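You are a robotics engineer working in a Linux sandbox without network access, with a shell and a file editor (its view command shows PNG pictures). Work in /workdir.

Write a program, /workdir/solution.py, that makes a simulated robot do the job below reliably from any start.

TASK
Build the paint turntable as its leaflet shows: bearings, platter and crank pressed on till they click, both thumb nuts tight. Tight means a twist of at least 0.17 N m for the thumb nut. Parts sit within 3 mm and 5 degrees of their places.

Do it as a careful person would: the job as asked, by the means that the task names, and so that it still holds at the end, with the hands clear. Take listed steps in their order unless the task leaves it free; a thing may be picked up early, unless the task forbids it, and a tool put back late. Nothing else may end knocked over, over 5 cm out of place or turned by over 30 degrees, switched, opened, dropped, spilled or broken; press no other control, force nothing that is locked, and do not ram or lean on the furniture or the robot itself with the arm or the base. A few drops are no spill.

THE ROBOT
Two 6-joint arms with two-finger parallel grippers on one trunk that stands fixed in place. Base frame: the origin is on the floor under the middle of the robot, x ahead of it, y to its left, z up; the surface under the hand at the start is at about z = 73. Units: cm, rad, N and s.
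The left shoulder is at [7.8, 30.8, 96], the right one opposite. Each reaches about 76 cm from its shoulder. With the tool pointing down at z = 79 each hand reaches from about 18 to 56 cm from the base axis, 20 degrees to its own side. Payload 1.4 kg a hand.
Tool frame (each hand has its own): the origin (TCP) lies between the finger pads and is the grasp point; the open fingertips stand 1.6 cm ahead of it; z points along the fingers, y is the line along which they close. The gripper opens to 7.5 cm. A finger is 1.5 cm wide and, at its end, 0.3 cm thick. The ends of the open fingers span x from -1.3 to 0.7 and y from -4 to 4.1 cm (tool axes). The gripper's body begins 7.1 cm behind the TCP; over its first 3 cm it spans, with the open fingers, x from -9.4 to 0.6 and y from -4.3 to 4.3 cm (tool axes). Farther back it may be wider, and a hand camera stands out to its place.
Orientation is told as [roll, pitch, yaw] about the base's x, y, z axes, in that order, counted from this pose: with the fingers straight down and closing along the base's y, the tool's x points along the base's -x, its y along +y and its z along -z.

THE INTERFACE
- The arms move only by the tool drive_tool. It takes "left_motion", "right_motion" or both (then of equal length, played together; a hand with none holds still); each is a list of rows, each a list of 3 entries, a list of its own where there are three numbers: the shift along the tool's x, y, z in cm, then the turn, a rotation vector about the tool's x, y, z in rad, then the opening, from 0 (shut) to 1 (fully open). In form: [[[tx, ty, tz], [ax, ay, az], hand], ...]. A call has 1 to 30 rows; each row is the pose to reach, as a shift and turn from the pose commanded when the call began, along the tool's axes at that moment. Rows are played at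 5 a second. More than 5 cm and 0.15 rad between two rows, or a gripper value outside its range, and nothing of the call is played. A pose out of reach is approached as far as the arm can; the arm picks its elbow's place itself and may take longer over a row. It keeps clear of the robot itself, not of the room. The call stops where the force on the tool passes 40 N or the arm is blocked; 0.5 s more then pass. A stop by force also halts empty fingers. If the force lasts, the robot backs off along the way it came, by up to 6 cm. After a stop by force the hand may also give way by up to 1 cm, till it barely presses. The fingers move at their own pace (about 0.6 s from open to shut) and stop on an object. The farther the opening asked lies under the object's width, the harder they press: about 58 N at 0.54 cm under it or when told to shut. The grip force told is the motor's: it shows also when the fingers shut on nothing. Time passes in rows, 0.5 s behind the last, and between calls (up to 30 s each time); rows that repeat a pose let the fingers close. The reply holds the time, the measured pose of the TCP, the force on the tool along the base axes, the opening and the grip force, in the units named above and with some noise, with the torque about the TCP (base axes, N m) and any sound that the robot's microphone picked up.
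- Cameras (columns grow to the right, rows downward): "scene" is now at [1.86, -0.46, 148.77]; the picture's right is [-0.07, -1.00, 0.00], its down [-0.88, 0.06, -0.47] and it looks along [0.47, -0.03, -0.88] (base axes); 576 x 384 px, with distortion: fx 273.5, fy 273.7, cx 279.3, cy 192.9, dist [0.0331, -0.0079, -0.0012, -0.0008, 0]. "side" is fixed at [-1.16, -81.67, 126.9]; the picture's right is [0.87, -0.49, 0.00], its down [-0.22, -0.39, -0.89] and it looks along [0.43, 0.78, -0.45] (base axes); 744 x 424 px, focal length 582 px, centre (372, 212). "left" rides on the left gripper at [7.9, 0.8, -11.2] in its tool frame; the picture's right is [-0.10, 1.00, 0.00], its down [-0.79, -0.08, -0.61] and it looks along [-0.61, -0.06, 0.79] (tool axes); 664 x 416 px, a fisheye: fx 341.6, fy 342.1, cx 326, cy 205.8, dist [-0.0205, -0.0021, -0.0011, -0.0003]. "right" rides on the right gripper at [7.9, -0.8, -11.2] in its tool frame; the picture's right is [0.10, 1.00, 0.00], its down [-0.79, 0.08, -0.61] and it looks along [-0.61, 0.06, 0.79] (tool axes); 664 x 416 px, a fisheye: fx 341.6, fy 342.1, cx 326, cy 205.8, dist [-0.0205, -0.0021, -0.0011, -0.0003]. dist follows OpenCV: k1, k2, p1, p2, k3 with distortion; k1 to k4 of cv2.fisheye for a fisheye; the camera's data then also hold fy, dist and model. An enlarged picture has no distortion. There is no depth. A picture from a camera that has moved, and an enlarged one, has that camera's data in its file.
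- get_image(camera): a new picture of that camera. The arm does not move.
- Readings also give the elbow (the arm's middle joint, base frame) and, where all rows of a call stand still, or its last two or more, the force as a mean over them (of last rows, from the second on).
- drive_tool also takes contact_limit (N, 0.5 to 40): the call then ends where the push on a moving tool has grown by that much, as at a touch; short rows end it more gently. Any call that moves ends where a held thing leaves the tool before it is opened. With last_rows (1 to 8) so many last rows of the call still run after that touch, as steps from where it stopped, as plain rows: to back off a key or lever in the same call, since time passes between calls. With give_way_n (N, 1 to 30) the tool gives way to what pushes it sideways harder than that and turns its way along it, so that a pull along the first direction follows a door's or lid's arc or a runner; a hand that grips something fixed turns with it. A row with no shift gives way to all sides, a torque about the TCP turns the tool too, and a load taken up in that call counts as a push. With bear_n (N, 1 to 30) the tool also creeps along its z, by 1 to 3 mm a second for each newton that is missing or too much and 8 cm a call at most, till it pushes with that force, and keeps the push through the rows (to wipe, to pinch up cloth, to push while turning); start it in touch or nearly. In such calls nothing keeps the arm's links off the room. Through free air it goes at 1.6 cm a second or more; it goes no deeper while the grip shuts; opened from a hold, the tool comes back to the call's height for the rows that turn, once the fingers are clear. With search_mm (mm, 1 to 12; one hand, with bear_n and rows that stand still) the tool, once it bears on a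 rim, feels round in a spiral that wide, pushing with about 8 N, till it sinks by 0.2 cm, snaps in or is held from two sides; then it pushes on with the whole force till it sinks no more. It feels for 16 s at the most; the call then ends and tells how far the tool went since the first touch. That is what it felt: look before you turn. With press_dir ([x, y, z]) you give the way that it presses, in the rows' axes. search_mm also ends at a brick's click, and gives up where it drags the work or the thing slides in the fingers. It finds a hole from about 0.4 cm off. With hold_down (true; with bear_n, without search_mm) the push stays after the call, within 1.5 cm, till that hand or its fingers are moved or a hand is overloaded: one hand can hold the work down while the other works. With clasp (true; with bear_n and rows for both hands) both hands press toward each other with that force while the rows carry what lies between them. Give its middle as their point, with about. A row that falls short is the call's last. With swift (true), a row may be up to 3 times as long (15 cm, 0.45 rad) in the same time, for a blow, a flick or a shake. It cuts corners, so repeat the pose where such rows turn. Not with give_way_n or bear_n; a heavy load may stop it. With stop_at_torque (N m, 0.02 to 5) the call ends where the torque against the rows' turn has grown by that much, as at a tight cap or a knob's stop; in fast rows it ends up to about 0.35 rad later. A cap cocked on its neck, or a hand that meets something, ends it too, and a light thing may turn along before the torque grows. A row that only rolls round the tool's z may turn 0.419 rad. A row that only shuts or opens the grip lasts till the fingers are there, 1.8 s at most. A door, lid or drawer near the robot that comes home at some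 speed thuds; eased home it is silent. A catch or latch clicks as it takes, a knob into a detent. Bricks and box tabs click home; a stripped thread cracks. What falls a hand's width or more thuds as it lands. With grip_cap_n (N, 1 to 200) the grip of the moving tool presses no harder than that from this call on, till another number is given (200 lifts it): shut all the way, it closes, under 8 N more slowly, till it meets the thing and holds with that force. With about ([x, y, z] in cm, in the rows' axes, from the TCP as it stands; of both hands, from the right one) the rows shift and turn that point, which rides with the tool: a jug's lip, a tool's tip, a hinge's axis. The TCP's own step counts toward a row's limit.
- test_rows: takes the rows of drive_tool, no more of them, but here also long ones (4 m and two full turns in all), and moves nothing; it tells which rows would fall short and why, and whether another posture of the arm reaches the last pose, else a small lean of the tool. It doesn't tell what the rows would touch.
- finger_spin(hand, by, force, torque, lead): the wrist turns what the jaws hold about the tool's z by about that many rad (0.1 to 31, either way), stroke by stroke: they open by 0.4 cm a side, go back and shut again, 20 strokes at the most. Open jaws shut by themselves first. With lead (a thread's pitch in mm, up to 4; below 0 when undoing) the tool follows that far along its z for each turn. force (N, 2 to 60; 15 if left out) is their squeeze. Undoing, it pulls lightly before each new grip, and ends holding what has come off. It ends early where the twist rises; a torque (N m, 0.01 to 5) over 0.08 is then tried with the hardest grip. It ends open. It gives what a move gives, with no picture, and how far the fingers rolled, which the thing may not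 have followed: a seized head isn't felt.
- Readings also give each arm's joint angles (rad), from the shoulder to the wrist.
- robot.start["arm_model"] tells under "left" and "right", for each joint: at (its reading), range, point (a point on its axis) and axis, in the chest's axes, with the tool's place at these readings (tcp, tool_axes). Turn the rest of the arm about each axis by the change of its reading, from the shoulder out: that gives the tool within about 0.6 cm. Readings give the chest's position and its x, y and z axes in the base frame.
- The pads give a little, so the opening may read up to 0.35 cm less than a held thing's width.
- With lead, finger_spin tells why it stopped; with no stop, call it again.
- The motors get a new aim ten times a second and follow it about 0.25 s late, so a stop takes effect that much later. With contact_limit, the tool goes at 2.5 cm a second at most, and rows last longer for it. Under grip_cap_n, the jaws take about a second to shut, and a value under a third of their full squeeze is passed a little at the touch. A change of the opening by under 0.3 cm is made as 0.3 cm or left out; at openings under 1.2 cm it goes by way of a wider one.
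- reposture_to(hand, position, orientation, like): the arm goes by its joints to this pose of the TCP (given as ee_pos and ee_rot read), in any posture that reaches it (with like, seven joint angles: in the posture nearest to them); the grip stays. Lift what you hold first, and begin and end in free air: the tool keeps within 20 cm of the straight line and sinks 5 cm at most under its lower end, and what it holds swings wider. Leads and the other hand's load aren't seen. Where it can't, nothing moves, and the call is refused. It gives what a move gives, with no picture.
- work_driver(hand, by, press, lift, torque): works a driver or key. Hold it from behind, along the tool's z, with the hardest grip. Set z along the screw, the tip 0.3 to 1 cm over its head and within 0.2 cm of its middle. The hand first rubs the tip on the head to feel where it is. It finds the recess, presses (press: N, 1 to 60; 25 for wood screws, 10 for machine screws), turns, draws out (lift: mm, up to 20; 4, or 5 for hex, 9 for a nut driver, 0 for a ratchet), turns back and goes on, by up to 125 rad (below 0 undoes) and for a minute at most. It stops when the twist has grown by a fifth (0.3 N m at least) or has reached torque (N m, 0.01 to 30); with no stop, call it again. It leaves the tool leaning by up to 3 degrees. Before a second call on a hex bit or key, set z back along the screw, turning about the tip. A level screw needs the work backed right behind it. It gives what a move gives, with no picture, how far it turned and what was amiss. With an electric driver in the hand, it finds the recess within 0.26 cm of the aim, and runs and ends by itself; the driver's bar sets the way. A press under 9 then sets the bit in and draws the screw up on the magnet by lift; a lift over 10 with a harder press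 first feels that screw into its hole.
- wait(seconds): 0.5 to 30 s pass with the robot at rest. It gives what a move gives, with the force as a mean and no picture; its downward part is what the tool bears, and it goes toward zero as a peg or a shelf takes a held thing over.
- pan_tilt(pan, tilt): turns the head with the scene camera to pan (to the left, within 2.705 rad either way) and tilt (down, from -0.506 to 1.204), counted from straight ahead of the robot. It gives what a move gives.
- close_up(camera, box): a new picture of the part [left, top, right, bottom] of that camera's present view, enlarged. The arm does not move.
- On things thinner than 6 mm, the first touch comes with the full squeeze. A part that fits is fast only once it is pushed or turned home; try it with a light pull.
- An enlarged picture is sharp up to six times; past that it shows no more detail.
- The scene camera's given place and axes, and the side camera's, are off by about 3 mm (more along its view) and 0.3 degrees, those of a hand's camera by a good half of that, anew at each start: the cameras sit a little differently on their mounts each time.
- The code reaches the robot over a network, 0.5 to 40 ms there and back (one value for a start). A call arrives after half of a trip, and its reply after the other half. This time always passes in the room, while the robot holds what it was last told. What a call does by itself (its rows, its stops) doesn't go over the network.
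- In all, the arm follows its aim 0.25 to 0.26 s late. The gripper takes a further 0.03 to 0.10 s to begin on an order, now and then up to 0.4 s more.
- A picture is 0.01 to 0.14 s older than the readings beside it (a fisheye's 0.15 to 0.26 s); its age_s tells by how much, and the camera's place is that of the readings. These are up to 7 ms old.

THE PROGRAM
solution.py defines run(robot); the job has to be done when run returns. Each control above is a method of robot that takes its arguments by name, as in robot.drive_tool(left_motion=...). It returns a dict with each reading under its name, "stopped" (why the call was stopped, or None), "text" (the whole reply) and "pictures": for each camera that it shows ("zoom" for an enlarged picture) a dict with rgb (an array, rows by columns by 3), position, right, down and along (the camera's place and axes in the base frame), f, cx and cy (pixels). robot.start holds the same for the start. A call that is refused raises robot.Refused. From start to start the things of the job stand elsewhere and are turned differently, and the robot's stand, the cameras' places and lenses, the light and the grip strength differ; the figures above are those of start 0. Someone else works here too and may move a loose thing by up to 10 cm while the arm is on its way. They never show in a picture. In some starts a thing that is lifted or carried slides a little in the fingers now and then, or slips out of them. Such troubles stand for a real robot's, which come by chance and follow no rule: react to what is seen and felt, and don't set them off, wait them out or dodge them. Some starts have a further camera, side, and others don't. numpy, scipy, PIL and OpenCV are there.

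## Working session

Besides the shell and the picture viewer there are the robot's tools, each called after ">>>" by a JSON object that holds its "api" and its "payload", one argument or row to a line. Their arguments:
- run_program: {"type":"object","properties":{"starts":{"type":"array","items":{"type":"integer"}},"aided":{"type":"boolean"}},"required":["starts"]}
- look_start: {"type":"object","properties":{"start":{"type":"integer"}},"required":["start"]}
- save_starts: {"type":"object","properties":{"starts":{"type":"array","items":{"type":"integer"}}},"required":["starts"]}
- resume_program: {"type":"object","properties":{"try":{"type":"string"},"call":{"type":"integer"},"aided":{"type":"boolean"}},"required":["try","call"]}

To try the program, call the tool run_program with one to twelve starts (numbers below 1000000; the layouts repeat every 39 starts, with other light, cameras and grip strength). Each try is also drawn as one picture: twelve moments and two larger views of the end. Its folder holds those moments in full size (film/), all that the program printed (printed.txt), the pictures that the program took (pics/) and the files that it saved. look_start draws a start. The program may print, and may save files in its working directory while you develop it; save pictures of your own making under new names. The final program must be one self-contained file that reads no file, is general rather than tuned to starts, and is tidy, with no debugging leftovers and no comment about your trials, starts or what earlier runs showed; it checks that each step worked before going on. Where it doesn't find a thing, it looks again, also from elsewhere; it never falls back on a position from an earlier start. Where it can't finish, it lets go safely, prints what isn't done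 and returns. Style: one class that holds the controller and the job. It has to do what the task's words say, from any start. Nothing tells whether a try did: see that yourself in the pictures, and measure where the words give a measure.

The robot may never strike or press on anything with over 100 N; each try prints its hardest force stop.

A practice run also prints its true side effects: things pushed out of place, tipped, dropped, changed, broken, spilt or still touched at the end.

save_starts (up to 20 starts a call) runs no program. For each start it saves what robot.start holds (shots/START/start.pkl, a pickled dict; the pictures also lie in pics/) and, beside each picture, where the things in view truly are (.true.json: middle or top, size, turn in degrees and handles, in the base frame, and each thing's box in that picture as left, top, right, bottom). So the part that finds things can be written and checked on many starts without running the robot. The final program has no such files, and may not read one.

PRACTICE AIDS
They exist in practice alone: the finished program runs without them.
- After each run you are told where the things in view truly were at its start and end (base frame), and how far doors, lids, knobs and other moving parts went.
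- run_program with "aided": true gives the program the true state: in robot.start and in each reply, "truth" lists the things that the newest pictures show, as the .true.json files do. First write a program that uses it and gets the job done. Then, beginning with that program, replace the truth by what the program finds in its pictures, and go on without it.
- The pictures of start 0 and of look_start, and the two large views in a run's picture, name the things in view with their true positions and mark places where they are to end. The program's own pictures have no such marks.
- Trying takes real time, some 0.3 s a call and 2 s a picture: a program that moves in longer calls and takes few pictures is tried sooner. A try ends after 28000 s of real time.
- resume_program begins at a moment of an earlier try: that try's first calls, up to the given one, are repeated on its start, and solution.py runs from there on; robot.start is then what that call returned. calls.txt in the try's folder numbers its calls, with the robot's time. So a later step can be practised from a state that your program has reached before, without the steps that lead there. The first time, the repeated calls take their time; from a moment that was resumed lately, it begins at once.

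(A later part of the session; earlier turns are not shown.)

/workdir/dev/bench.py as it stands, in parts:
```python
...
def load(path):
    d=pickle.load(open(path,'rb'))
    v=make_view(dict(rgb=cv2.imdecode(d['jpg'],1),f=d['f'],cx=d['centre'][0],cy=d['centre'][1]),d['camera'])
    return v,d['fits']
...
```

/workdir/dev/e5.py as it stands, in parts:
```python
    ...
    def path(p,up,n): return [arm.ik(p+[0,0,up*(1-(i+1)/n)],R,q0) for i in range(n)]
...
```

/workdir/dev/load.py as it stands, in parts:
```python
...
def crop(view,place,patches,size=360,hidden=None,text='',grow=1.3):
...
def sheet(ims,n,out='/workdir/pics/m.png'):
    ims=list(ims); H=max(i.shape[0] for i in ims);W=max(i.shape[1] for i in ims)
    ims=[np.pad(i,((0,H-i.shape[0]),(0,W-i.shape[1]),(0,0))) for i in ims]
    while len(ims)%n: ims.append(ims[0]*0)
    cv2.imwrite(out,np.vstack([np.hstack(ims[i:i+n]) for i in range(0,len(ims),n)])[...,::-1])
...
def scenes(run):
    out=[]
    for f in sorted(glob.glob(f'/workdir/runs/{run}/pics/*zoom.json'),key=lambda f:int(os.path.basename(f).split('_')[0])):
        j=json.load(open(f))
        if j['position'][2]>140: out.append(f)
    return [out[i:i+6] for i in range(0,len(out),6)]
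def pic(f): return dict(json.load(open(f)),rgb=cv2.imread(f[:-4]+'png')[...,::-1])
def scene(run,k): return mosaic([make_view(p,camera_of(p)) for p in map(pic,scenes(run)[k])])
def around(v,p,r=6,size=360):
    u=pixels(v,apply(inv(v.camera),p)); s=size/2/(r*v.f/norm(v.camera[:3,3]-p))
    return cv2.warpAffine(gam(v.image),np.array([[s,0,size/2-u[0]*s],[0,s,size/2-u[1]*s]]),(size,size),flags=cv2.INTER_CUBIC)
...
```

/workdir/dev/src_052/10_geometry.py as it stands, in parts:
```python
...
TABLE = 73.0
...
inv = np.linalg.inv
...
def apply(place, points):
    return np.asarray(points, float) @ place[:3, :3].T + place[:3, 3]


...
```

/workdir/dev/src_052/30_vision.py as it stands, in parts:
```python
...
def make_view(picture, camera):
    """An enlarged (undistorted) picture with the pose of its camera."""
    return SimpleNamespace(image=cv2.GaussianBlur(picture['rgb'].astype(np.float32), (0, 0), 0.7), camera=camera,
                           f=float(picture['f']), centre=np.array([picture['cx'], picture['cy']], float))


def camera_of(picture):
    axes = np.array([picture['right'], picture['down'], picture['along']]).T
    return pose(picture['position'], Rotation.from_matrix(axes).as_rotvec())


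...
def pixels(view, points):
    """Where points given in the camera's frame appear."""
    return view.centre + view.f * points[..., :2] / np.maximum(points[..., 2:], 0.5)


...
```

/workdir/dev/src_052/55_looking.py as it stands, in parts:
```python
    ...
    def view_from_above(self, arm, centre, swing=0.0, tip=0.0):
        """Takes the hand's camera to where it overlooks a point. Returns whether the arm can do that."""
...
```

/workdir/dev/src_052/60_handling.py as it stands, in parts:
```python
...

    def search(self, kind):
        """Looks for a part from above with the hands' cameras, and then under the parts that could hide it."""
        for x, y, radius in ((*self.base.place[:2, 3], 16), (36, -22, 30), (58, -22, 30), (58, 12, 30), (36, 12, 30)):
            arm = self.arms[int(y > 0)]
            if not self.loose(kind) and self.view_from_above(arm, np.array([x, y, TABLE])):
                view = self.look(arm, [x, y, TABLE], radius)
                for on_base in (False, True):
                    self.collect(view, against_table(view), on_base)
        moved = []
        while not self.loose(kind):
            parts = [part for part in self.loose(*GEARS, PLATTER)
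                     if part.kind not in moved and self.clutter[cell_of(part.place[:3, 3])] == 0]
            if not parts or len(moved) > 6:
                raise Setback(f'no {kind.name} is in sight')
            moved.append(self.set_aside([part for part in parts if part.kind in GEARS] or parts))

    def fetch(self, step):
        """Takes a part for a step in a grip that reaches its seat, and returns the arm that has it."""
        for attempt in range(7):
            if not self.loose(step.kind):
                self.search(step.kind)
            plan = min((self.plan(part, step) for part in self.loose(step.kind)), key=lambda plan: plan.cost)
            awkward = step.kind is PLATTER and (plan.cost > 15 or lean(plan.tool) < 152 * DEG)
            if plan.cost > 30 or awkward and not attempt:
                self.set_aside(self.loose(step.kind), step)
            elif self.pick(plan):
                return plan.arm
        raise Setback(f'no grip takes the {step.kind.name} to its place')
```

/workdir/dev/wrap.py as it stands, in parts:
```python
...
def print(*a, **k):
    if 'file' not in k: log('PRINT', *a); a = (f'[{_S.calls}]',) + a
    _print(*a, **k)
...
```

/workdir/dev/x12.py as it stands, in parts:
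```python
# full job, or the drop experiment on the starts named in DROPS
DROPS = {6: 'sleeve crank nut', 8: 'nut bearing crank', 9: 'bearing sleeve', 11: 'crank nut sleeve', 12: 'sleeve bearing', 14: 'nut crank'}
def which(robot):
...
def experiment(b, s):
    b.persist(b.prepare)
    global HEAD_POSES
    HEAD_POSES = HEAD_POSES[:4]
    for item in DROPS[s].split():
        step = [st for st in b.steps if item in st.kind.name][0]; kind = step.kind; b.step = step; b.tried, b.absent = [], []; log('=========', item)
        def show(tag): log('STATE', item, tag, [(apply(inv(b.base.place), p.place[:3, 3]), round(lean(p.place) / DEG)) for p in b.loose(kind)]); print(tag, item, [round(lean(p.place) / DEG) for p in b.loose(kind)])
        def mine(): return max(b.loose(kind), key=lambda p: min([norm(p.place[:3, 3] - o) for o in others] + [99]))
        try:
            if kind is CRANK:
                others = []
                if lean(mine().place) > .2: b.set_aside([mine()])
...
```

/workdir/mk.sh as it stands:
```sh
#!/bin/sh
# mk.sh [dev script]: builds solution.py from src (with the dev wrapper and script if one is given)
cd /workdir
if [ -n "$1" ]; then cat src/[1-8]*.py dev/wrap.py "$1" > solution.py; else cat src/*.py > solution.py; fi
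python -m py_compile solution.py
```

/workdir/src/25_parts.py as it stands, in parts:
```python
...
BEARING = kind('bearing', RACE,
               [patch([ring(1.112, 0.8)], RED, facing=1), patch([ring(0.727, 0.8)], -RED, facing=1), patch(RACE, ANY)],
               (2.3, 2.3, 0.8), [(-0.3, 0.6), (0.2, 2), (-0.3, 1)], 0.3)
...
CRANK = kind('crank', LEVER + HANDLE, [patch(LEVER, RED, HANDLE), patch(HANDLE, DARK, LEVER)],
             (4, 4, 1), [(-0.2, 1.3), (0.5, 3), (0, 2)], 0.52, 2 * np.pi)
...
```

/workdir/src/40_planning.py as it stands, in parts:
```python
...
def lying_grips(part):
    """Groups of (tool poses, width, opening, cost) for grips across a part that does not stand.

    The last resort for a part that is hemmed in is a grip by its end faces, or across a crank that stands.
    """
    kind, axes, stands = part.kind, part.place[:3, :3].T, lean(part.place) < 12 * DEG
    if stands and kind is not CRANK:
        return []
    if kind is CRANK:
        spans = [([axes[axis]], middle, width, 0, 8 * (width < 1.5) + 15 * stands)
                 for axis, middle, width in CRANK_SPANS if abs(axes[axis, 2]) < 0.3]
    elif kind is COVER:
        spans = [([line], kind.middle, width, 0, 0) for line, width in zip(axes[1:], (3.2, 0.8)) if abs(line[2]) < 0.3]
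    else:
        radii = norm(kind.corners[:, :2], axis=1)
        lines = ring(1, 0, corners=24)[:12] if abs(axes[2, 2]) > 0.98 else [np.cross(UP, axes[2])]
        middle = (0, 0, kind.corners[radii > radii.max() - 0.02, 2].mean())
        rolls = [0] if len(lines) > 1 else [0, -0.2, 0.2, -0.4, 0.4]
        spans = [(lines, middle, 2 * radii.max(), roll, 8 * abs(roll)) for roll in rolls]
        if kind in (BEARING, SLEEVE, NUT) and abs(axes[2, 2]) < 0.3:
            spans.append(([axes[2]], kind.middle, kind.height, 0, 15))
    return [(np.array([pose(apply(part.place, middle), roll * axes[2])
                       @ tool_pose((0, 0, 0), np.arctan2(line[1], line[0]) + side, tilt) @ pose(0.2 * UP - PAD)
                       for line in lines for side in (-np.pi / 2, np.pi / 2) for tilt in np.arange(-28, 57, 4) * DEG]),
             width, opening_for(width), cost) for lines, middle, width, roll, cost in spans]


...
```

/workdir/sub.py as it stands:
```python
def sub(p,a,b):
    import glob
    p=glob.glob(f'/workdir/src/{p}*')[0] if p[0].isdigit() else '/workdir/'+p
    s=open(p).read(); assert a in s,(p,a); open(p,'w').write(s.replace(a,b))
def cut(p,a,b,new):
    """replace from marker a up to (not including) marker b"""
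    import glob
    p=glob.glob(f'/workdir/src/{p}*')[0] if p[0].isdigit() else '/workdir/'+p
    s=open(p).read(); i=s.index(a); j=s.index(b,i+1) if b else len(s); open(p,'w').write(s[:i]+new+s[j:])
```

```bash
cd /workdir && cat src/30_vision.py | sed -n 60,245p; cat > dev/t71.py <<'EOF'
exec(open('/workdir/dev/load.py').read())
ims=[]
for n in (224,227):
    v=pickle.load(open(f'/workdir/runs/053_start6/v{n}.pkl','rb'))
    rgb=cv2.imdecode(v['jpg'],1)
    view=make_view(dict(rgb=rgb,f=v['f'],cx=v['centre'][0],cy=v['centre'][1]),v['camera'])
    for f in v['fits'][:3]:
        ims.append(crop(view,f['place'],f['patches'],text='%.2f'%f['score'],grow=1.6))
sheet(ims,3)
EOF
python dev/t71.py
```

```text
    to_camera, loops = inv(view.camera) @ place, []
    for piece in pieces:
        corners = apply(to_camera, piece)
        flat = pixels(view, corners).astype(np.float32)
        order = cv2.convexHull(flat, returnPoints=False)[:, 0]
        cv2.fillConvexPoly(mask, np.round(flat[order] * 16).astype(np.int32), 1, cv2.LINE_8, 4)
        loops.append(corners[order])
    return mask, loops


def outline(view, place, patches, hidden=None):
    """Points on the visible borders of a thing's patches: camera-frame points, outward normals and tones."""
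    height, width = view.image.shape[:2]
    found, eye = [np.zeros((0, 8))], apply(inv(place), view.camera[:3, 3])
    for patch in patches:
        if patch.facing * (eye - patch.pieces[0][0])[2] < 0.2 * abs(patch.facing) * norm(eye):
            continue
        mask, loops = paint(view, place, patch.pieces)
        begin, end = np.vstack(loops), np.vstack([np.roll(loop, -1, 0) for loop in loops])
        length = np.r_[0, np.cumsum(norm(end - begin, axis=1))]
        step = max(2.5 * np.median(begin[:, 2]) / view.f, length[-1] / (150 + 40 * len(loops)))
        along = np.arange(step / 2, length[-1], step)
        side = np.searchsorted(length, along) - 1
        share = (along - length[side]) / (length[side + 1] - length[side])
        points = begin[side] + share[:, None] * (end - begin)[side]
        flat = pixels(view, points)
        tangent = pixels(view, points + 1e-3 * (end - begin)[side]) - flat
        normal = tangent[:, ::-1] * [1, -1] / (norm(tangent, axis=1, keepdims=True) + 1e-12)
        keep = (flat > 3).all(1) & (flat < [width - 4, height - 4]).all(1) & (points[:, 2] > 2)
        points, flat, normal = points[keep], flat[keep], normal[keep]
        cover = paint(view, place, patch.behind, None if hidden is None else hidden.copy())[0]
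        outer, inner = (np.round(flat + shift * normal).astype(int)[:, ::-1].T for shift in (2, -2))
        keep = (mask[tuple(outer)] | cover[tuple(outer)] | cover[tuple(inner)]) == 0
        if patch.within:
            keep &= paint(view, place, patch.within)[0][tuple(inner)] > 0
        found.append(np.c_[points, normal, np.tile(patch.tone, (len(points), 1))][keep])
    found = np.vstack(found)
    return found[:, :3], found[:, 3:5], found[:, 5:]


def find_edges(view, flat, normal, tones, reach):
    """For each border point, the offset along its normal of the best edge and that edge's strength (0 to 1)."""
    offsets = np.arange(-reach - 2, reach + 2.01, 0.5)
    colours = sample(view.image, flat[:, None] + offsets[:, None] * normal[:, None])
    tone = np.einsum('ijk,ik->ij', np.log(colours + 12), tones)
    slope = norm(colours[:, 2:-4] - colours[:, 4:-2], axis=2) + norm(colours[:, 1:-5] - colours[:, 5:-1], axis=2)
    drop = np.maximum(tone[:, :-6] - tone[:, 6:], 0)
    drop = np.where(tones.any(1)[:, None], drop, slope / 250)
    strength = drop / (drop + 0.12) * slope / (slope + 12)
    offsets = offsets[3:-3]
    peak = (slope[:, 1:-1] >= slope[:, :-2]) & (slope[:, 1:-1] > slope[:, 2:])
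    best = np.argmax(peak * (strength * np.exp(-0.5 * (offsets / reach) ** 2))[:, 1:-1], 1) + 1
    rows = np.arange(len(flat))
    before, top, after = (slope[rows, best + k] for k in (-1, 0, 1))
    fine = np.clip(0.5 * (before - after) / np.minimum(before - 2 * top + after, -1e-6), -1, 1)
    return offsets[best] + 0.5 * fine, strength[rows, best] * peak[rows, best - 1]


def refine(view, place, patches, prior, spread, hidden=None, reaches=(5, 3, 2, 2)):
    """Moves a pose until the outline lies on the picture's edges, weighed against a prior pose.

    spread holds the prior's standard deviations along and about its own axes.
    Returns the pose, the share of the outline that edges bear out, and the number of border points seen.
    """
    score, count = 0.0, 0
    for reach in reaches:
        points, normal, tones = outline(view, place, patches, hidden)
        if len(points) < 12:
            return place, 0.0, 0
        offset, strength = find_edges(view, pixels(view, points), normal, tones, reach)
        goal = (pixels(view, points) * normal).sum(1) + offset
        local = apply(inv(place) @ view.camera, points)
        for _ in range(4):
            to_camera = inv(view.camera) @ place
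            points = apply(to_camera, local)
            miss = goal - (pixels(view, points) * normal).sum(1)
            pull = np.c_[normal, -(normal * points[:, :2]).sum(1) / points[:, 2]] * (view.f / points[:, 2:])
            pull = pull @ to_camera[:3, :3]
            jacobian = np.c_[pull, np.cross(local, pull)]
            weight = strength / (1 + (miss / (0.3 * reach)) ** 2) / (0.4 * reach ** 2)
            stiffness = 1 / np.asarray(spread) ** 2
            step = np.linalg.solve(jacobian.T @ (jacobian * weight[:, None]) + np.diag(stiffness),
                                   jacobian.T @ (weight * miss) - stiffness * twist(inv(prior) @ place))
            place = place @ pose(step[:3], step[3:])
        score, count = float(np.mean(strength * np.exp(-0.5 * (miss / 0.9) ** 2))), len(points)
    return place, score, count


def slide(view, place, patches, reach, hidden=None):
    """The shift across the line of sight, up to reach, that puts the outline best on the picture's edges."""
    points, normal, tones = outline(view, place, patches, hidden)
    if len(points) < 12:
        return place, 0.0
    depth = np.median(points[:, 2])
    span = int(reach * view.f / depth) + 1
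    flat = np.round(pixels(view, points)).astype(int)
    low, high = flat.min(0), flat.max(0) + 1
    pad = span + 3
    around = cv2.copyMakeBorder(view.image, pad, pad, pad, pad, cv2.BORDER_REPLICATE)
    around = cv2.GaussianBlur(around[low[1]:high[1] + 2 * pad, low[0]:high[0] + 2 * pad], (0, 0), 0.9)
    total = np.zeros((2 * span + 1, 2 * span + 1), np.float32)
    for tone in np.unique(tones[tones.any(1)], axis=0):
        shade = tone_of(around, tone)
        field = np.dstack([cv2.Sobel(shade, -1, 1, 0), cv2.Sobel(shade, -1, 0, 1)])[3:-3, 3:-3]
        field /= norm(field, axis=2, keepdims=True) + 0.25
        template = np.zeros((high[1] - low[1], high[0] - low[0], 2), np.float32)
        chosen = (tones == tone).all(1)
        np.add.at(template, tuple((flat[chosen] - low)[:, ::-1].T), -normal[chosen])
        total += cv2.matchTemplate(field, template, cv2.TM_CCORR) / tones.any(1).sum()
    shifts = np.arange(-span, span + 1)
    total *= 1 - 0.15 * (shifts ** 2 + shifts[:, None] ** 2) / span ** 2
    _, score, _, best = cv2.minMaxLoc(total)
    shift = view.camera[:3, :3] @ np.r_[(np.array(best) - span) * depth / view.f, 0]
    return pose(shift) @ place, score


def seen_aside(view, place, shifted):
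    """A pose swung about the camera till it appears where the shifted one does."""
    first, second = (each[:3, 3] - view.camera[:3, 3] for each in (place, shifted))
    swing = pose(view.camera[:3, 3], np.cross(first / norm(first), second / norm(second)))
    return swing @ pose(-view.camera[:3, 3]) @ place


def distinct(found, corners):
    """Fits from the best down, without those that repeat a better one or score under half of the best."""
    found, kept = sorted(found, key=lambda entry: -entry[1]), []
    for entry in found:
        new = all(np.abs(apply(entry[0] - other[0], corners)).max() > 0.05 for other in kept)
        if new and entry[1] >= found[0][1] / 2:
            kept.append(entry)
    return kept


def fit(view, guesses, patches, reach, spread, blockers=()):
    """The best fit of a thing among guesses that may be off by reach. blockers are (pose, pieces) in the way."""
    depth = apply(inv(view.camera), guesses[0][:3, 3])[2]
    corners = np.vstack([piece for patch in patches for piece in patch.pieces])
    view = window(view, np.vstack([apply(guess, corners) for guess in guesses]), reach + 0.3)
    levels = [shrunk(view, depth / view.f / size) for size in (0.07, 0.035, 0.018)]
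    masks = []
    for each in levels:
        mask = np.zeros(each.image.shape[:2], np.uint8)
        for place, pieces in blockers:
            paint(each, place, pieces, mask)
        margin = 2 * int(0.08 * each.f / depth + 1) + 1
        masks.append(cv2.dilate(mask, np.ones((margin, margin), np.uint8)))
    slid = sorted(((*slide(levels[0], guess, patches, reach, masks[0]), guess) for guess in guesses),
                  key=lambda entry: -entry[1])
    starts = [(place, guess, (4, 2.5, 2)) for place, _, guess in slid[:4]]
    if norm(np.ptp(corners, axis=0)) * max(spread[3:]) > 0.9:
        starts += [(start, guess, reaches) for place, guess, _ in starts
                   for start in (place, seen_aside(view, guess, place))
                   for reaches in ((8, 6, 4, 3, 2), (14, 11, 8, 6, 4, 3, 2))]
    starts.append((guesses[0], guesses[0], (4, 2.5, 2)))
    found = [(*refine(levels[0], place, patches, guess, spread, masks[0], reaches), guess)
             for place, guess, reaches in starts]
    for k in (1, 2):
        if levels[k].f > levels[k - 1].f:
            found = [(*refine(levels[k], place, patches, guess, spread, masks[k], (3, 2, 2)), guess)
                     for place, _, _, guess in distinct(found, corners)[:5 - 2 * k]]
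    place, score, count, _ = max(found, key=lambda entry: entry[1])
    return SimpleNamespace(place=place, score=score, count=count)


def mosaic(views):
    """Joins views from about one place into one along the first, with 12 pixels a cm at the table's middle."""
    marks = ring(10, TABLE, 45, corners=4)
    camera = views[0].camera
    joined = SimpleNamespace(camera=camera, f=12 * norm(camera[:3, 3] - marks.mean(0)), centre=np.zeros(2))

    def warp(view):
        return cv2.getPerspectiveTransform(*(pixels(each, apply(inv(each.camera), marks)).astype(np.float32)
                                             for each in (view, joined)))

    square = np.array([[[0, 0], [1, 0], [0, 1], [1, 1.0]]])
    corners = np.vstack([cv2.perspectiveTransform(square * view.image.shape[1::-1], warp(view))[0] for view in views])
    low, high = np.clip([corners.min(0), corners.max(0)], -1.4 * joined.f, 1.4 * joined.f)
    joined.centre, size = -low, tuple(int(extent) for extent in high - low)
    total = np.zeros(size[::-1] + (4,), np.float32)
    for view in views:
        rows, columns = (np.minimum(np.arange(n), np.arange(n)[::-1]) for n in view.image.shape[:2])
        inland = np.outer(rows, columns).astype(np.float32)
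        tile = cv2.warpPerspective(np.dstack([view.image, inland]), warp(view), size)
        np.copyto(total, tile, where=tile[..., 3:] > total[..., 3:])
    joined.image = total[..., :3].copy()
    return joined
```

View /workdir/pics/m.png

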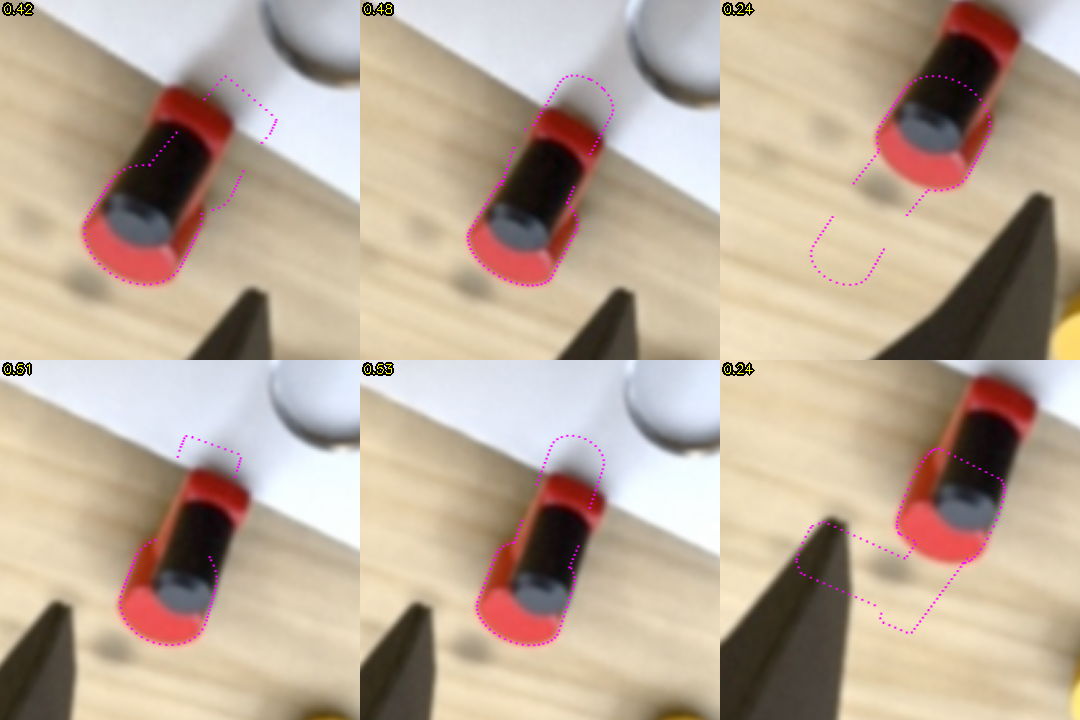

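```bash
cd /workdir && grep -n "self.tried\b.*=\|self.absent.*=\|by_hand" src/50_control.py src/80_job.py; sed -n 1,75p src/50_control.py
```

```text
src/50_control.py:31:        self.tried, self.absent = [], []  # in the present step: the grips tried, and the parts that were not found
src/50_control.py:33:        self.by_hand = False  # whether a hand's camera overlooks the table in place of the head's
src/80_job.py:10:        if self.by_hand:
src/80_job.py:61:                self.step, self.clicked, self.tried, self.absent = step, False, [], []


HEAD_POSES = 2 * [(-0.12, 1.04), (-0.12, 1.12), (0.1, 1.0), (-0.3, 1.0), (-0.12, 0.96)]
WANDER = 0.45  # the highest speed of a restless part
GRAB_TIME = 3.5  # from the last look at a part till the fingers have it
CROWDED = 45  # a grip that costs more would touch something
STROKE_STEP, STROKE_OPENING = 7.5 * DEG, 3.8
# How much the shoulder lifts and the elbow folds halfway through a journey, from no detour to the widest.
ARCHES = [(0, 0), (0.06, 0), (0.12, 0.03), (0.2, 0.05), (0.2, 0.2), (0.1, -0.15), (0.32, 0.1), (0.1, -0.3), (0.45, 0.3)]
THREADED = 1.5  # turns after which a nut cannot be lifted off
PROOFS = 2  # in so many separate grips a nut has to show its twist


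class Setback(Exception):
    """A step did not work and may be tried again."""


class Builder:
    """Controls both arms and carries out the job."""

    def __init__(self, robot):
        self.robot, self.step = robot, None
        self.clicked, self.owed = False, 0  # whether the present step has had its click, and how many are still due
        self.troubles = (Setback, robot.Refused, ValueError, cv2.error)
        self.arms = [make_arm(name, robot.start) for name in ('right', 'left')]
        self.take_readings(robot.start)
        self.lenses = robot.start['pictures']
        for arm in self.arms:
            arm.mount = inv(self.tool_of(arm)) @ camera_of(self.lenses[arm.name])
        self.base, self.parts, self.fixtures = None, [], []
        self.tried, self.absent = [], []  # in the present step: the grips tried, and the parts that were not found
        self.clutter, self.bare = np.zeros(GRID_SHAPE), None
        self.by_hand = False  # whether a hand's camera overlooks the table in place of the head's
        self.steps = [SimpleNamespace(kind=kind, seat=pose((x, 0, z)), entry=entry, part=None, done=False,
                                      doubted=False, turns=0.0, idle=[], twists=[], proofs=0)
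                      for kind, x, z, entry in LEAFLET]

    # ------------------------------------------------------------ moving

    def listen(self, reply):
        """Counts the clicks; a push fit that pops out has to click once more."""
        self.clicked |= 'snap' in reply['text']
        self.owed += reply['text'].count('pop') - reply['text'].count('snap')

    def take_readings(self, reply):
        """Notes a reply's sounds and readings; the tool's pose gives the joint angles finer than they are read."""
        self.reply = reply
        self.listen(reply)
        for arm in self.arms:
            turn = Rotation.from_euler('xyz', reply[arm.name + '_ee_rot']) * Rotation.from_rotvec((0, np.pi, 0))
            tool = pose(reply[arm.name + '_ee_pos'] + arm.origin, turn.as_rotvec())
            arm.read = solve_joints(arm, tool, np.array(reply[arm.name + '_joint angles'])[JOINTS])[0][0]
            arm.width = reply[arm.name + '_grip_width']

    def tool_of(self, arm):
        """Where the tool truly is, by the readings and the calibration."""
        return forward(arm, arm.read + arm.offset)[0]

    def speeds_of(self, arm, point):
        """How a point that rides with the tool shifts and turns with each joint."""
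        tool, jacobian = forward(arm, arm.read + arm.offset)
        jacobian[:3] += np.cross(jacobian[3:], point - tool[:3, 3], axis=0)
        return jacobian

    def play(self, arm, aims, opening=None, squeeze=FULL_GRIP):
        """Commands the joint angles of each row in turn."""
        if opening is not None:
            arm.opening = float(np.clip(opening, 0, 7.5))
        options, arm.squeeze = {} if squeeze == arm.squeeze else {'grip_cap_n': squeeze}, squeeze
        for first in range(0, len(aims), 30):
            chunk = np.clip(aims[first:first + 30], *arm.stops.T)
            steps = [twist(step) for step in inv(forward(arm, arm.aim)[0]) @ forward(arm, chunk)[0]]
            rows = [[step[:3].tolist(), step[3:].tolist(), arm.opening / 7.5] for step in steps]
            self.take_readings(self.robot.drive_tool(**{arm.name + '_motion': rows}, **options))
            if self.reply['stopped'] or 'out of reach' in self.reply['text']:
```

```bash
cd /workdir && cat > _e.py <<'EOF'
from sub import *
sub('40', '''            spans.append(([axes[2]], kind.middle, kind.height, 0, 15))
''', '''            spans += [([axes[2]], kind.middle + shift * axes @ lines[0], kind.height, 0, 15 + 6 * abs(shift))
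                      for shift in (0, -0.5, 0.5)]
''')
sub('50', "doubted=False, turns=0.0, idle=[], twists=[], proofs=0)", "searches=0, doubted=False, turns=0.0, idle=[], twists=[], proofs=0)")
sub('60', '''    def search(self, kind):
        """Looks for a part from above with the hands' cameras, and then under the parts that could hide it."""
''', '''    def search(self, step):
        """Looks for a part with the hands' cameras, each time from another side, then under what could hide it."""
        kind, swing = step.kind, (0, 0.9, -0.9)[step.searches % 3]
        step.searches += 1
''')
sub('60', "self.view_from_above(arm, np.array([x, y, TABLE])):", "self.view_from_above(arm, np.array([x, y, TABLE]), swing):")
sub('60', "self.search(step.kind)", "self.search(step)")
sub('dev/x12.py', "{6: 'sleeve crank nut', 8: 'nut bearing crank', 9: 'bearing sleeve', 11: 'crank nut sleeve', 12: 'sleeve bearing', 14: 'nut crank'}", "{6: 'crank sleeve', 8: 'bearing', 9: 'sleeve crank', 11: 'sleeve nut', 12: 'bearing', 14: 'bearing sleeve'}")
sub('dev/x12.py', "HEAD_POSES[:4]", "HEAD_POSES[:3]")
EOF
python _e.py && awk 'length>120' src/*.py; grep -n "search(" src/*.py; ./mk.sh dev/x12.py
```

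```text
src/60_handling.py:256:    def search(self, step):
src/60_handling.py:278:                self.search(step)
```

>>> {"api": "run_program", "payload": {
  "starts": [6,8,9,11,12,14]
}}

```text
start 6: the program ran to its end; ended at 974 s after 665 calls; force stops 0; side effects: none; picture: runs/054_start6/film.png
truly, at the start (base frame, cm): turntable base middle [35.7, -18.3, 75.8], turned -97.0 degrees; blue gear middle [46.6, -3.6, 75.3], turned 48.0 degrees; yellow gear middle [52.1, -36.2, 74.7], turned 58.0 degrees; green gear middle [44.2, -32.1, 75.3], turned 105.0 degrees; spacer sleeve middle [52.4, 8.8, 74.0], turned -70.0 degrees; spacer sleeve middle [47.0, 13.0, 74.0], turned 126.0 degrees; clear cover middle [27.0, -14.3, 74.6], turned -90.0 degrees; ball bearing middle [38.3, 1.0, 73.4], turned 5.0 degrees; ball bearing middle [25.0, 7.7, 73.4], turned 99.0 degrees; ball bearing middle [21.8, -17.2, 73.4], turned -7.0 degrees; thumb nut middle [28.3, -35.2, 73.7], turned -157.0 degrees; thumb nut middle [44.8, -18.9, 73.7], turned -129.0 degrees; white platter middle [32.3, 8.3, 74.0], turned 67.0 degrees; red crank middle [55.0, -28.8, 73.9], turned -115.0 degrees; blue pipe middle [31.5, -43.5, 78.1], turned 90.0 degrees; white pipe middle [36.5, -43.5, 78.1], turned 90.0 degrees
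truly, at the end (base frame, cm): turntable base middle [35.7, -18.3, 75.8], turned -97.0 degrees; blue gear middle [45.0, -30.5, 75.3], turned -161.0 degrees; yellow gear middle [45.1, -20.5, 74.7], turned -73.0 degrees; green gear middle [37.5, -35.2, 75.3], turned -69.0 degrees; spacer sleeve middle [52.4, 8.8, 74.0], turned -70.0 degrees; spacer sleeve middle [33.4, -0.8, 74.0], turned 8.0 degrees; clear cover middle [27.1, -14.1, 74.6], turned -89.0 degrees; ball bearing middle [38.3, 1.0, 73.4], turned 5.0 degrees; ball bearing middle [25.0, 7.7, 73.4], turned 99.0 degrees; ball bearing middle [21.8, -17.2, 73.4], turned -7.0 degrees; thumb nut middle [28.3, -35.2, 73.7], turned -157.0 degrees; thumb nut middle [45.5, -13.4, 73.7], turned 31.0 degrees; white platter middle [45.2, 2.6, 74.0], turned -93.0 degrees; red crank middle [40.3, -24.3, 75.3], turned 174.0 degrees; blue valve middle [28.2, -60.6, 76.2], turned -145.0 degrees; stop cap middle [29.5, -54.0, 74.5], turned 90.0 degrees
[67] tipped crank [1]
[96] dropped crank []
[233] Setback: no crank is in sight.
[372] Setback: no crank is in sight.
[550] Setback: no crank is in sight.
[550] FAILED crank
[630] tipped sleeve [0, 0]
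[637] dropped sleeve [0, 0]
[665] recovered sleeve

start 8: the program ran to its end; ended at 750 s after 514 calls; force stops 0; side effects: none; picture: runs/054_start8/film.png
truly, at the start (base frame, cm): turntable base middle [44.0, -19.1, 75.8], turned -91.0 degrees; blue gear middle [47.0, -42.7, 75.3], turned 73.0 degrees; yellow gear middle [52.6, -9.2, 74.7], turned 135.0 degrees; green gear middle [61.8, -16.8, 75.3], turned -121.0 degrees; spacer sleeve middle [64.0, -5.8, 74.0], turned -72.0 degrees; spacer sleeve middle [26.4, -26.0, 74.0], turned 36.0 degrees; clear cover middle [32.0, -19.3, 74.6], turned -90.0 degrees; ball bearing middle [38.2, -0.3, 73.4], turned -52.0 degrees; ball bearing middle [36.8, -18.2, 73.4], turned -13.0 degrees; ball bearing middle [32.3, -1.0, 73.4], turned -5.0 degrees; thumb nut middle [33.8, -37.7, 73.7], turned -101.0 degrees; thumb nut middle [56.8, -38.2, 73.7], turned -13.0 degrees; white platter middle [50.3, -0.1, 74.0], turned -29.0 degrees; red crank middle [39.7, -34.7, 73.9], turned -58.0 degrees; blue pipe middle [36.5, -48.5, 78.1], turned 90.0 degrees; white pipe middle [41.5, -48.5, 78.1], turned 90.0 degrees
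truly, at the end (base frame, cm): turntable base middle [44.0, -19.1, 75.8], turned -91.0 degrees; blue gear middle [52.1, -42.8, 75.3], turned -166.0 degrees; yellow gear middle [45.0, -40.0, 74.7], turned 96.0 degrees; green gear middle [50.1, -35.1, 75.3], turned 99.0 degrees; spacer sleeve middle [64.0, -5.8, 74.0], turned -72.0 degrees; spacer sleeve middle [26.4, -26.0, 74.0], turned 36.0 degrees; clear cover middle [32.0, -19.3, 74.6], turned -90.0 degrees; ball bearing middle [38.2, -0.3, 73.4], turned -52.0 degrees; ball bearing middle [36.8, -18.2, 73.4], turned -13.0 degrees; ball bearing middle [29.9, 2.4, 74.3], turned -174.0 degrees; thumb nut middle [33.8, -37.7, 73.7], turned -101.0 degrees; thumb nut middle [56.8, -38.2, 73.7], turned -13.0 degrees; white platter middle [45.2, -2.5, 74.0], turned 106.0 degrees; red crank middle [39.7, -34.7, 73.9], turned -58.0 degrees; blue valve middle [33.2, -65.6, 76.2], turned -145.0 degrees; stop cap middle [34.5, -59.0, 74.5], turned 90.0 degrees
[98] tipped bearing [0, 0]
[105] dropped bearing [0, 0]
[234] Setback: no bearing is in sight.
[375] Setback: no bearing is in sight.
[514] Setback: no bearing is in sight.
[514] FAILED bearing

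start 9: the program ran to its end; ended at 277 s after 209 calls; force stops 0; side effects: none; picture: runs/054_start9/film.png
truly, at the start (base frame, cm): turntable base middle [40.9, -15.3, 75.8], turned -81.0 degrees; blue gear middle [46.7, -33.6, 75.3], turned 145.0 degrees; yellow gear middle [59.8, -35.7, 74.7], turned 176.0 degrees; green gear middle [39.6, 1.7, 75.3], turned 16.0 degrees; spacer sleeve middle [26.4, -14.2, 74.0], turned -15.0 degrees; spacer sleeve middle [27.0, 7.5, 74.0], turned -20.0 degrees; clear cover middle [32.0, -14.3, 74.6], turned -90.0 degrees; ball bearing middle [35.6, 9.2, 73.4], turned 162.0 degrees; ball bearing middle [40.7, 7.2, 73.4], turned -79.0 degrees; ball bearing middle [32.4, 0.4, 73.4], turned -44.0 degrees; thumb nut middle [54.2, -33.0, 73.7], turned 64.0 degrees; thumb nut middle [53.5, -0.7, 73.7], turned 113.0 degrees; white platter middle [61.0, -0.4, 74.0], turned 114.0 degrees; red crank middle [30.3, -37.6, 73.9], turned 68.0 degrees; blue pipe middle [36.5, -43.5, 78.1], turned 90.0 degrees; white pipe middle [41.5, -43.5, 78.1], turned 90.0 degrees
truly, at the end (base frame, cm): turntable base middle [40.9, -15.3, 75.8], turned -81.0 degrees; blue gear middle [46.7, -33.6, 75.3], turned 145.0 degrees; yellow gear middle [59.8, -35.7, 74.7], turned 176.0 degrees; green gear middle [39.6, 1.7, 75.3], turned 16.0 degrees; spacer sleeve middle [37.8, -32.1, 74.0], turned -17.0 degrees; spacer sleeve middle [27.0, 7.5, 74.0], turned -20.0 degrees; clear cover middle [32.0, -14.3, 74.6], turned -90.0 degrees; ball bearing middle [35.6, 9.2, 73.4], turned 162.0 degrees; ball bearing middle [40.7, 7.2, 73.4], turned -79.0 degrees; ball bearing middle [32.4, 0.4, 73.4], turned -44.0 degrees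; thumb nut middle [54.2, -33.0, 73.7], turned 64.0 degrees; thumb nut middle [53.5, -0.7, 73.7], turned 113.0 degrees; white platter middle [61.0, -0.4, 74.0], turned 114.0 degrees; red crank middle [38.1, -36.7, 74.5], turned 9.0 degrees; blue valve middle [33.2, -60.6, 76.2], turned -145.0 degrees; stop cap middle [34.5, -54.0, 74.5], turned 90.0 degrees
[89] dropped sleeve [0, 0]
[117] recovered sleeve
[145] tipped crank [90]
[152] dropped crank [90]
[209] recovered crank

start 11: the program ran to its end; ended at 316 s after 241 calls; force stops 0; side effects: none; picture: runs/054_start11/film.png
truly, at the start (base frame, cm): turntable base middle [37.8, -18.9, 75.8], turned -90.0 degrees; blue gear middle [52.0, -19.0, 76.0], turned -90.0 degrees; yellow gear middle [45.4, -4.7, 74.7], turned 174.0 degrees; green gear middle [43.0, -39.7, 75.3], turned 73.0 degrees; spacer sleeve middle [59.8, 3.0, 74.0], turned -106.0 degrees; spacer sleeve middle [47.9, 1.2, 74.0], turned 118.0 degrees; clear cover middle [27.0, -19.2, 74.6], turned -90.0 degrees; ball bearing middle [22.7, -10.3, 73.4], turned 159.0 degrees; ball bearing middle [45.9, -7.8, 73.4], turned 96.0 degrees; ball bearing middle [31.6, -18.1, 73.4], turned 172.0 degrees; thumb nut middle [44.7, -31.5, 73.7], turned -77.0 degrees; thumb nut middle [45.9, -26.1, 73.7], turned 106.0 degrees; white platter middle [28.9, -2.7, 74.0], turned 102.0 degrees; red crank middle [53.7, -40.6, 73.9], turned -127.0 degrees; blue pipe middle [31.5, -48.5, 78.1], turned 90.0 degrees; white pipe middle [36.5, -48.5, 78.1], turned 90.0 degrees
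truly, at the end (base frame, cm): turntable base middle [37.8, -18.9, 75.8], turned -90.0 degrees; blue gear middle [52.0, -19.0, 76.0], turned -90.0 degrees; yellow gear middle [45.4, -4.7, 74.7], turned 174.0 degrees; green gear middle [43.0, -39.7, 75.3], turned 73.0 degrees; spacer sleeve middle [59.8, 3.0, 74.0], turned -106.0 degrees; spacer sleeve middle [37.1, -37.0, 74.0], turned 64.0 degrees; clear cover middle [27.0, -19.2, 74.6], turned -90.0 degrees; ball bearing middle [22.7, -10.3, 73.4], turned 159.0 degrees; ball bearing middle [45.9, -7.8, 73.4], turned 96.0 degrees; ball bearing middle [31.6, -18.1, 73.4], turned 172.0 degrees; thumb nut middle [49.9, -34.8, 73.7], turned 68.0 degrees; thumb nut middle [45.9, -26.1, 73.7], turned 106.0 degrees; white platter middle [28.9, -2.7, 74.0], turned 102.0 degrees; red crank middle [53.7, -40.6, 73.9], turned -127.0 degrees; blue pipe middle [31.5, -48.5, 78.1], turned 90.0 degrees; blue valve middle [28.2, -65.6, 76.2], turned -145.0 degrees
[86] dropped sleeve [0, 0]
[114] recovered sleeve
[168] tipped nut [162, 0]
[175] dropped nut [19, 0]
[241] recovered nut

start 12: the program ran to its end; ended at 733 s after 511 calls; force stops 0; side effects: none; picture: runs/054_start12/film.png
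truly, at the start (base frame, cm): turntable base middle [36.6, -10.3, 75.8], turned -84.0 degrees; blue gear middle [52.0, -9.0, 76.0], turned -90.0 degrees; yellow gear middle [47.4, -27.5, 74.7], turned -9.0 degrees; green gear middle [37.5, -27.9, 75.3], turned 158.0 degrees; spacer sleeve middle [51.9, 18.3, 74.0], turned 34.0 degrees; spacer sleeve middle [59.4, 4.9, 74.0], turned -28.0 degrees; clear cover middle [26.9, -8.5, 74.6], turned -89.0 degrees; ball bearing middle [33.9, 11.6, 73.4], turned 151.0 degrees; ball bearing middle [21.7, 7.3, 73.4], turned -113.0 degrees; ball bearing middle [21.2, -2.5, 73.4], turned -124.0 degrees; thumb nut middle [28.0, 10.8, 73.7], turned 15.0 degrees; thumb nut middle [43.5, -17.4, 73.7], turned 87.0 degrees; white platter middle [46.8, 10.8, 74.0], turned 134.0 degrees; red crank middle [46.1, 2.3, 73.9], turned -174.0 degrees; blue pipe middle [31.5, -38.5, 78.1], turned 90.0 degrees; white pipe middle [36.5, -38.5, 78.1], turned 90.0 degrees
truly, at the end (base frame, cm): turntable base middle [36.6, -10.3, 75.8], turned -84.0 degrees; blue gear middle [45.2, -10.6, 75.3], turned 170.0 degrees; yellow gear middle [40.0, -25.0, 74.7], turned 122.0 degrees; green gear middle [35.0, -30.2, 75.3], turned -103.0 degrees; spacer sleeve middle [51.9, 18.3, 74.0], turned 34.0 degrees; spacer sleeve middle [59.4, 4.9, 74.0], turned -28.0 degrees; clear cover middle [26.9, -8.5, 74.6], turned -89.0 degrees; ball bearing middle [47.9, -20.8, 74.3], turned 137.0 degrees; ball bearing middle [21.7, 7.3, 73.4], turned -113.0 degrees; ball bearing middle [21.2, -2.5, 73.4], turned -124.0 degrees; thumb nut middle [28.0, 10.8, 73.7], turned 15.0 degrees; thumb nut middle [43.5, -17.4, 73.7], turned 87.0 degrees; white platter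 middle [38.3, 9.6, 74.0], turned -89.0 degrees; red crank middle [46.1, 2.3, 73.9], turned -174.0 degrees; blue valve middle [28.2, -55.6, 76.2], turned -145.0 degrees; orange valve middle [28.0, -62.8, 76.2], turned -110.0 degrees
[95] tipped bearing [0, 0]
[102] dropped bearing [0, 0]
[237] Setback: no bearing is in sight.
[375] Setback: no bearing is in sight.
[511] Setback: no bearing is in sight.
[511] FAILED bearing

start 14: the program ran to its end; ended at 869 s after 615 calls; force stops 0; side effects: none; picture: runs/054_start14/film.png
truly, at the start (base frame, cm): turntable base middle [45.1, -21.2, 75.8], turned -104.0 degrees; blue gear middle [62.4, -23.7, 75.3], turned 97.0 degrees; yellow gear middle [61.2, -5.3, 74.6], turned -144.0 degrees; green gear middle [45.4, 3.5, 75.3], turned -162.0 degrees; spacer sleeve middle [40.1, -1.4, 74.0], turned 66.0 degrees; spacer sleeve middle [63.1, -11.0, 74.0], turned 53.0 degrees; clear cover middle [32.1, -14.5, 74.6], turned -90.0 degrees; ball bearing middle [34.8, -29.4, 73.4], turned -14.0 degrees; ball bearing middle [36.7, 6.8, 73.4], turned -138.0 degrees; ball bearing middle [30.0, 0.7, 73.4], turned -178.0 degrees; thumb nut middle [59.5, -35.2, 73.7], turned 84.0 degrees; thumb nut middle [31.1, -36.2, 73.7], turned -67.0 degrees; white platter middle [53.1, 8.8, 74.0], turned -78.0 degrees; red crank middle [43.6, -38.8, 73.9], turned 142.0 degrees; blue pipe middle [36.5, -43.5, 78.1], turned 90.0 degrees; white pipe middle [41.5, -43.5, 78.1], turned 90.0 degrees
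truly, at the end (base frame, cm): turntable base middle [45.1, -21.2, 75.8], turned -104.0 degrees; blue gear middle [53.0, -29.7, 75.3], turned 115.0 degrees; yellow gear middle [37.8, -15.4, 74.7], turned -88.0 degrees; green gear middle [40.7, -8.1, 75.3], turned -53.0 degrees; spacer sleeve middle [48.0, -5.4, 74.0], turned -29.0 degrees; spacer sleeve middle [63.1, -11.0, 74.0], turned 53.0 degrees; clear cover middle [32.1, -14.5, 74.6], turned -90.0 degrees; ball bearing middle [34.8, -29.4, 73.4], turned -14.0 degrees; ball bearing middle [36.7, 6.8, 73.4], turned -138.0 degrees; ball bearing middle [30.0, 3.5, 74.3], turned 24.0 degrees; thumb nut middle [59.5, -35.2, 73.7], turned 84.0 degrees; thumb nut middle [31.1, -36.2, 73.7], turned -67.0 degrees; white platter middle [35.4, 0.0, 74.0], turned -122.0 degrees; red crank middle [43.6, -38.8, 73.9], turned 142.0 degrees; blue valve middle [33.2, -60.6, 76.2], turned -145.0 degrees; stop cap middle [34.5, -54.0, 74.5], turned 90.0 degrees
[101] tipped bearing [0, 0]
[108] dropped bearing [0, 0]
[242] Setback: no bearing is in sight.
[271] Setback: the blue gear is not where it was.
[413] Setback: no bearing is in sight.
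[413] FAILED bearing
[491] tipped sleeve [90, 0]
[523] dropped sleeve [0, 88]
[615] recovered sleeve
```

```bash
cd /workdir; head -c 300 solution.py; ls runs | tail -3
```

```text
"""Builds the paint turntable: bearings, gears, sleeves, cover, thumb nuts, platter and crank.

Units are cm, rad, N and s. A pose is a 4 x 4 matrix; a shape is a list of convex pieces, each an array of corners.
"""
from types import SimpleNamespace

import cv2
import numpy as np
from scipy.optimize054_start6
054_start8
054_start9
```

```bash
cd /workdir && cat > dev/t72.py <<'EOF'
exec(open('/workdir/dev/load.py').read())
cases=[('054_start8',(29.9,2.4,74.3),BEARING,105,514),('054_start12',(47.9,-20.8,74.3),BEARING,102,511),('054_start14',(30.0,3.5,74.3),BEARING,108,413),('054_start6',(40.3,-24.3,74.5),CRANK,96,550)]
ims=[]; out=[]
for run,p,kind,a,b in cases:
    p=np.array(p); row=[]
    v=scene(run,len(scenes(run))-1 if kind is CRANK and 0 else 4); row.append(around(v,p,4,150)); out.append((run,kind.name,p,v,'head'))
    for f in sorted(glob.glob(f'/workdir/runs/{run}/pics/*zoom.json'),key=lambda f:int(os.path.basename(f).split('_')[0])):
        j=json.load(open(f)); n=int(os.path.basename(f).split('_')[0])
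        if j['position'][2]>140 or j['f']>700 or n<45: continue
        pc=pic(f); v=make_view(pc,camera_of(pc)); u=pixels(v,apply(inv(v.camera),p))
        if (u>10).all() and u[0]<v.image.shape[1]-10 and u[1]<v.image.shape[0]*.62 and j['position'][2]>92:
            im=around(v,p,5,150); cv2.putText(im,str(n),(2,12),0,.4,(255,0,255),1); row.append(im)
    print(run,len(row)); row=row[:9]; ims+=row+[row[0]*0]*(9-len(row))
sheet(ims,9)
EOF
python dev/t72.py; python -c "
import json,glob
for f in sorted(glob.glob('/workdir/runs/054_start8/pics/*zoom.json'))[45:60]:
    j=json.load(open(f)); print(f[-14:],round(j['f']),[round(x) for x in j['position']])"
```

```text
054_start8 3
054_start12 8
054_start14 4
054_start6 10
/150_zoom.json 814 [44, -50, 93]
/153_zoom.json 975 [44, -50, 90]
/158_zoom.json 950 [44, -50, 93]
/170_zoom.json 987 [2, -1, 149]
/171_zoom.json 983 [2, -1, 149]
/172_zoom.json 986 [2, -1, 149]
/173_zoom.json 985 [2, -1, 149]
/174_zoom.json 983 [2, -1, 149]
/175_zoom.json 984 [2, -1, 149]
/180_zoom.json 1094 [57, -12, 94]
/183_zoom.json 1341 [57, -12, 91]
/188_zoom.json 1314 [57, -12, 95]
/200_zoom.json 987 [2, -1, 149]
/201_zoom.json 983 [2, -1, 149]
/202_zoom.json 986 [2, -1, 149]
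```

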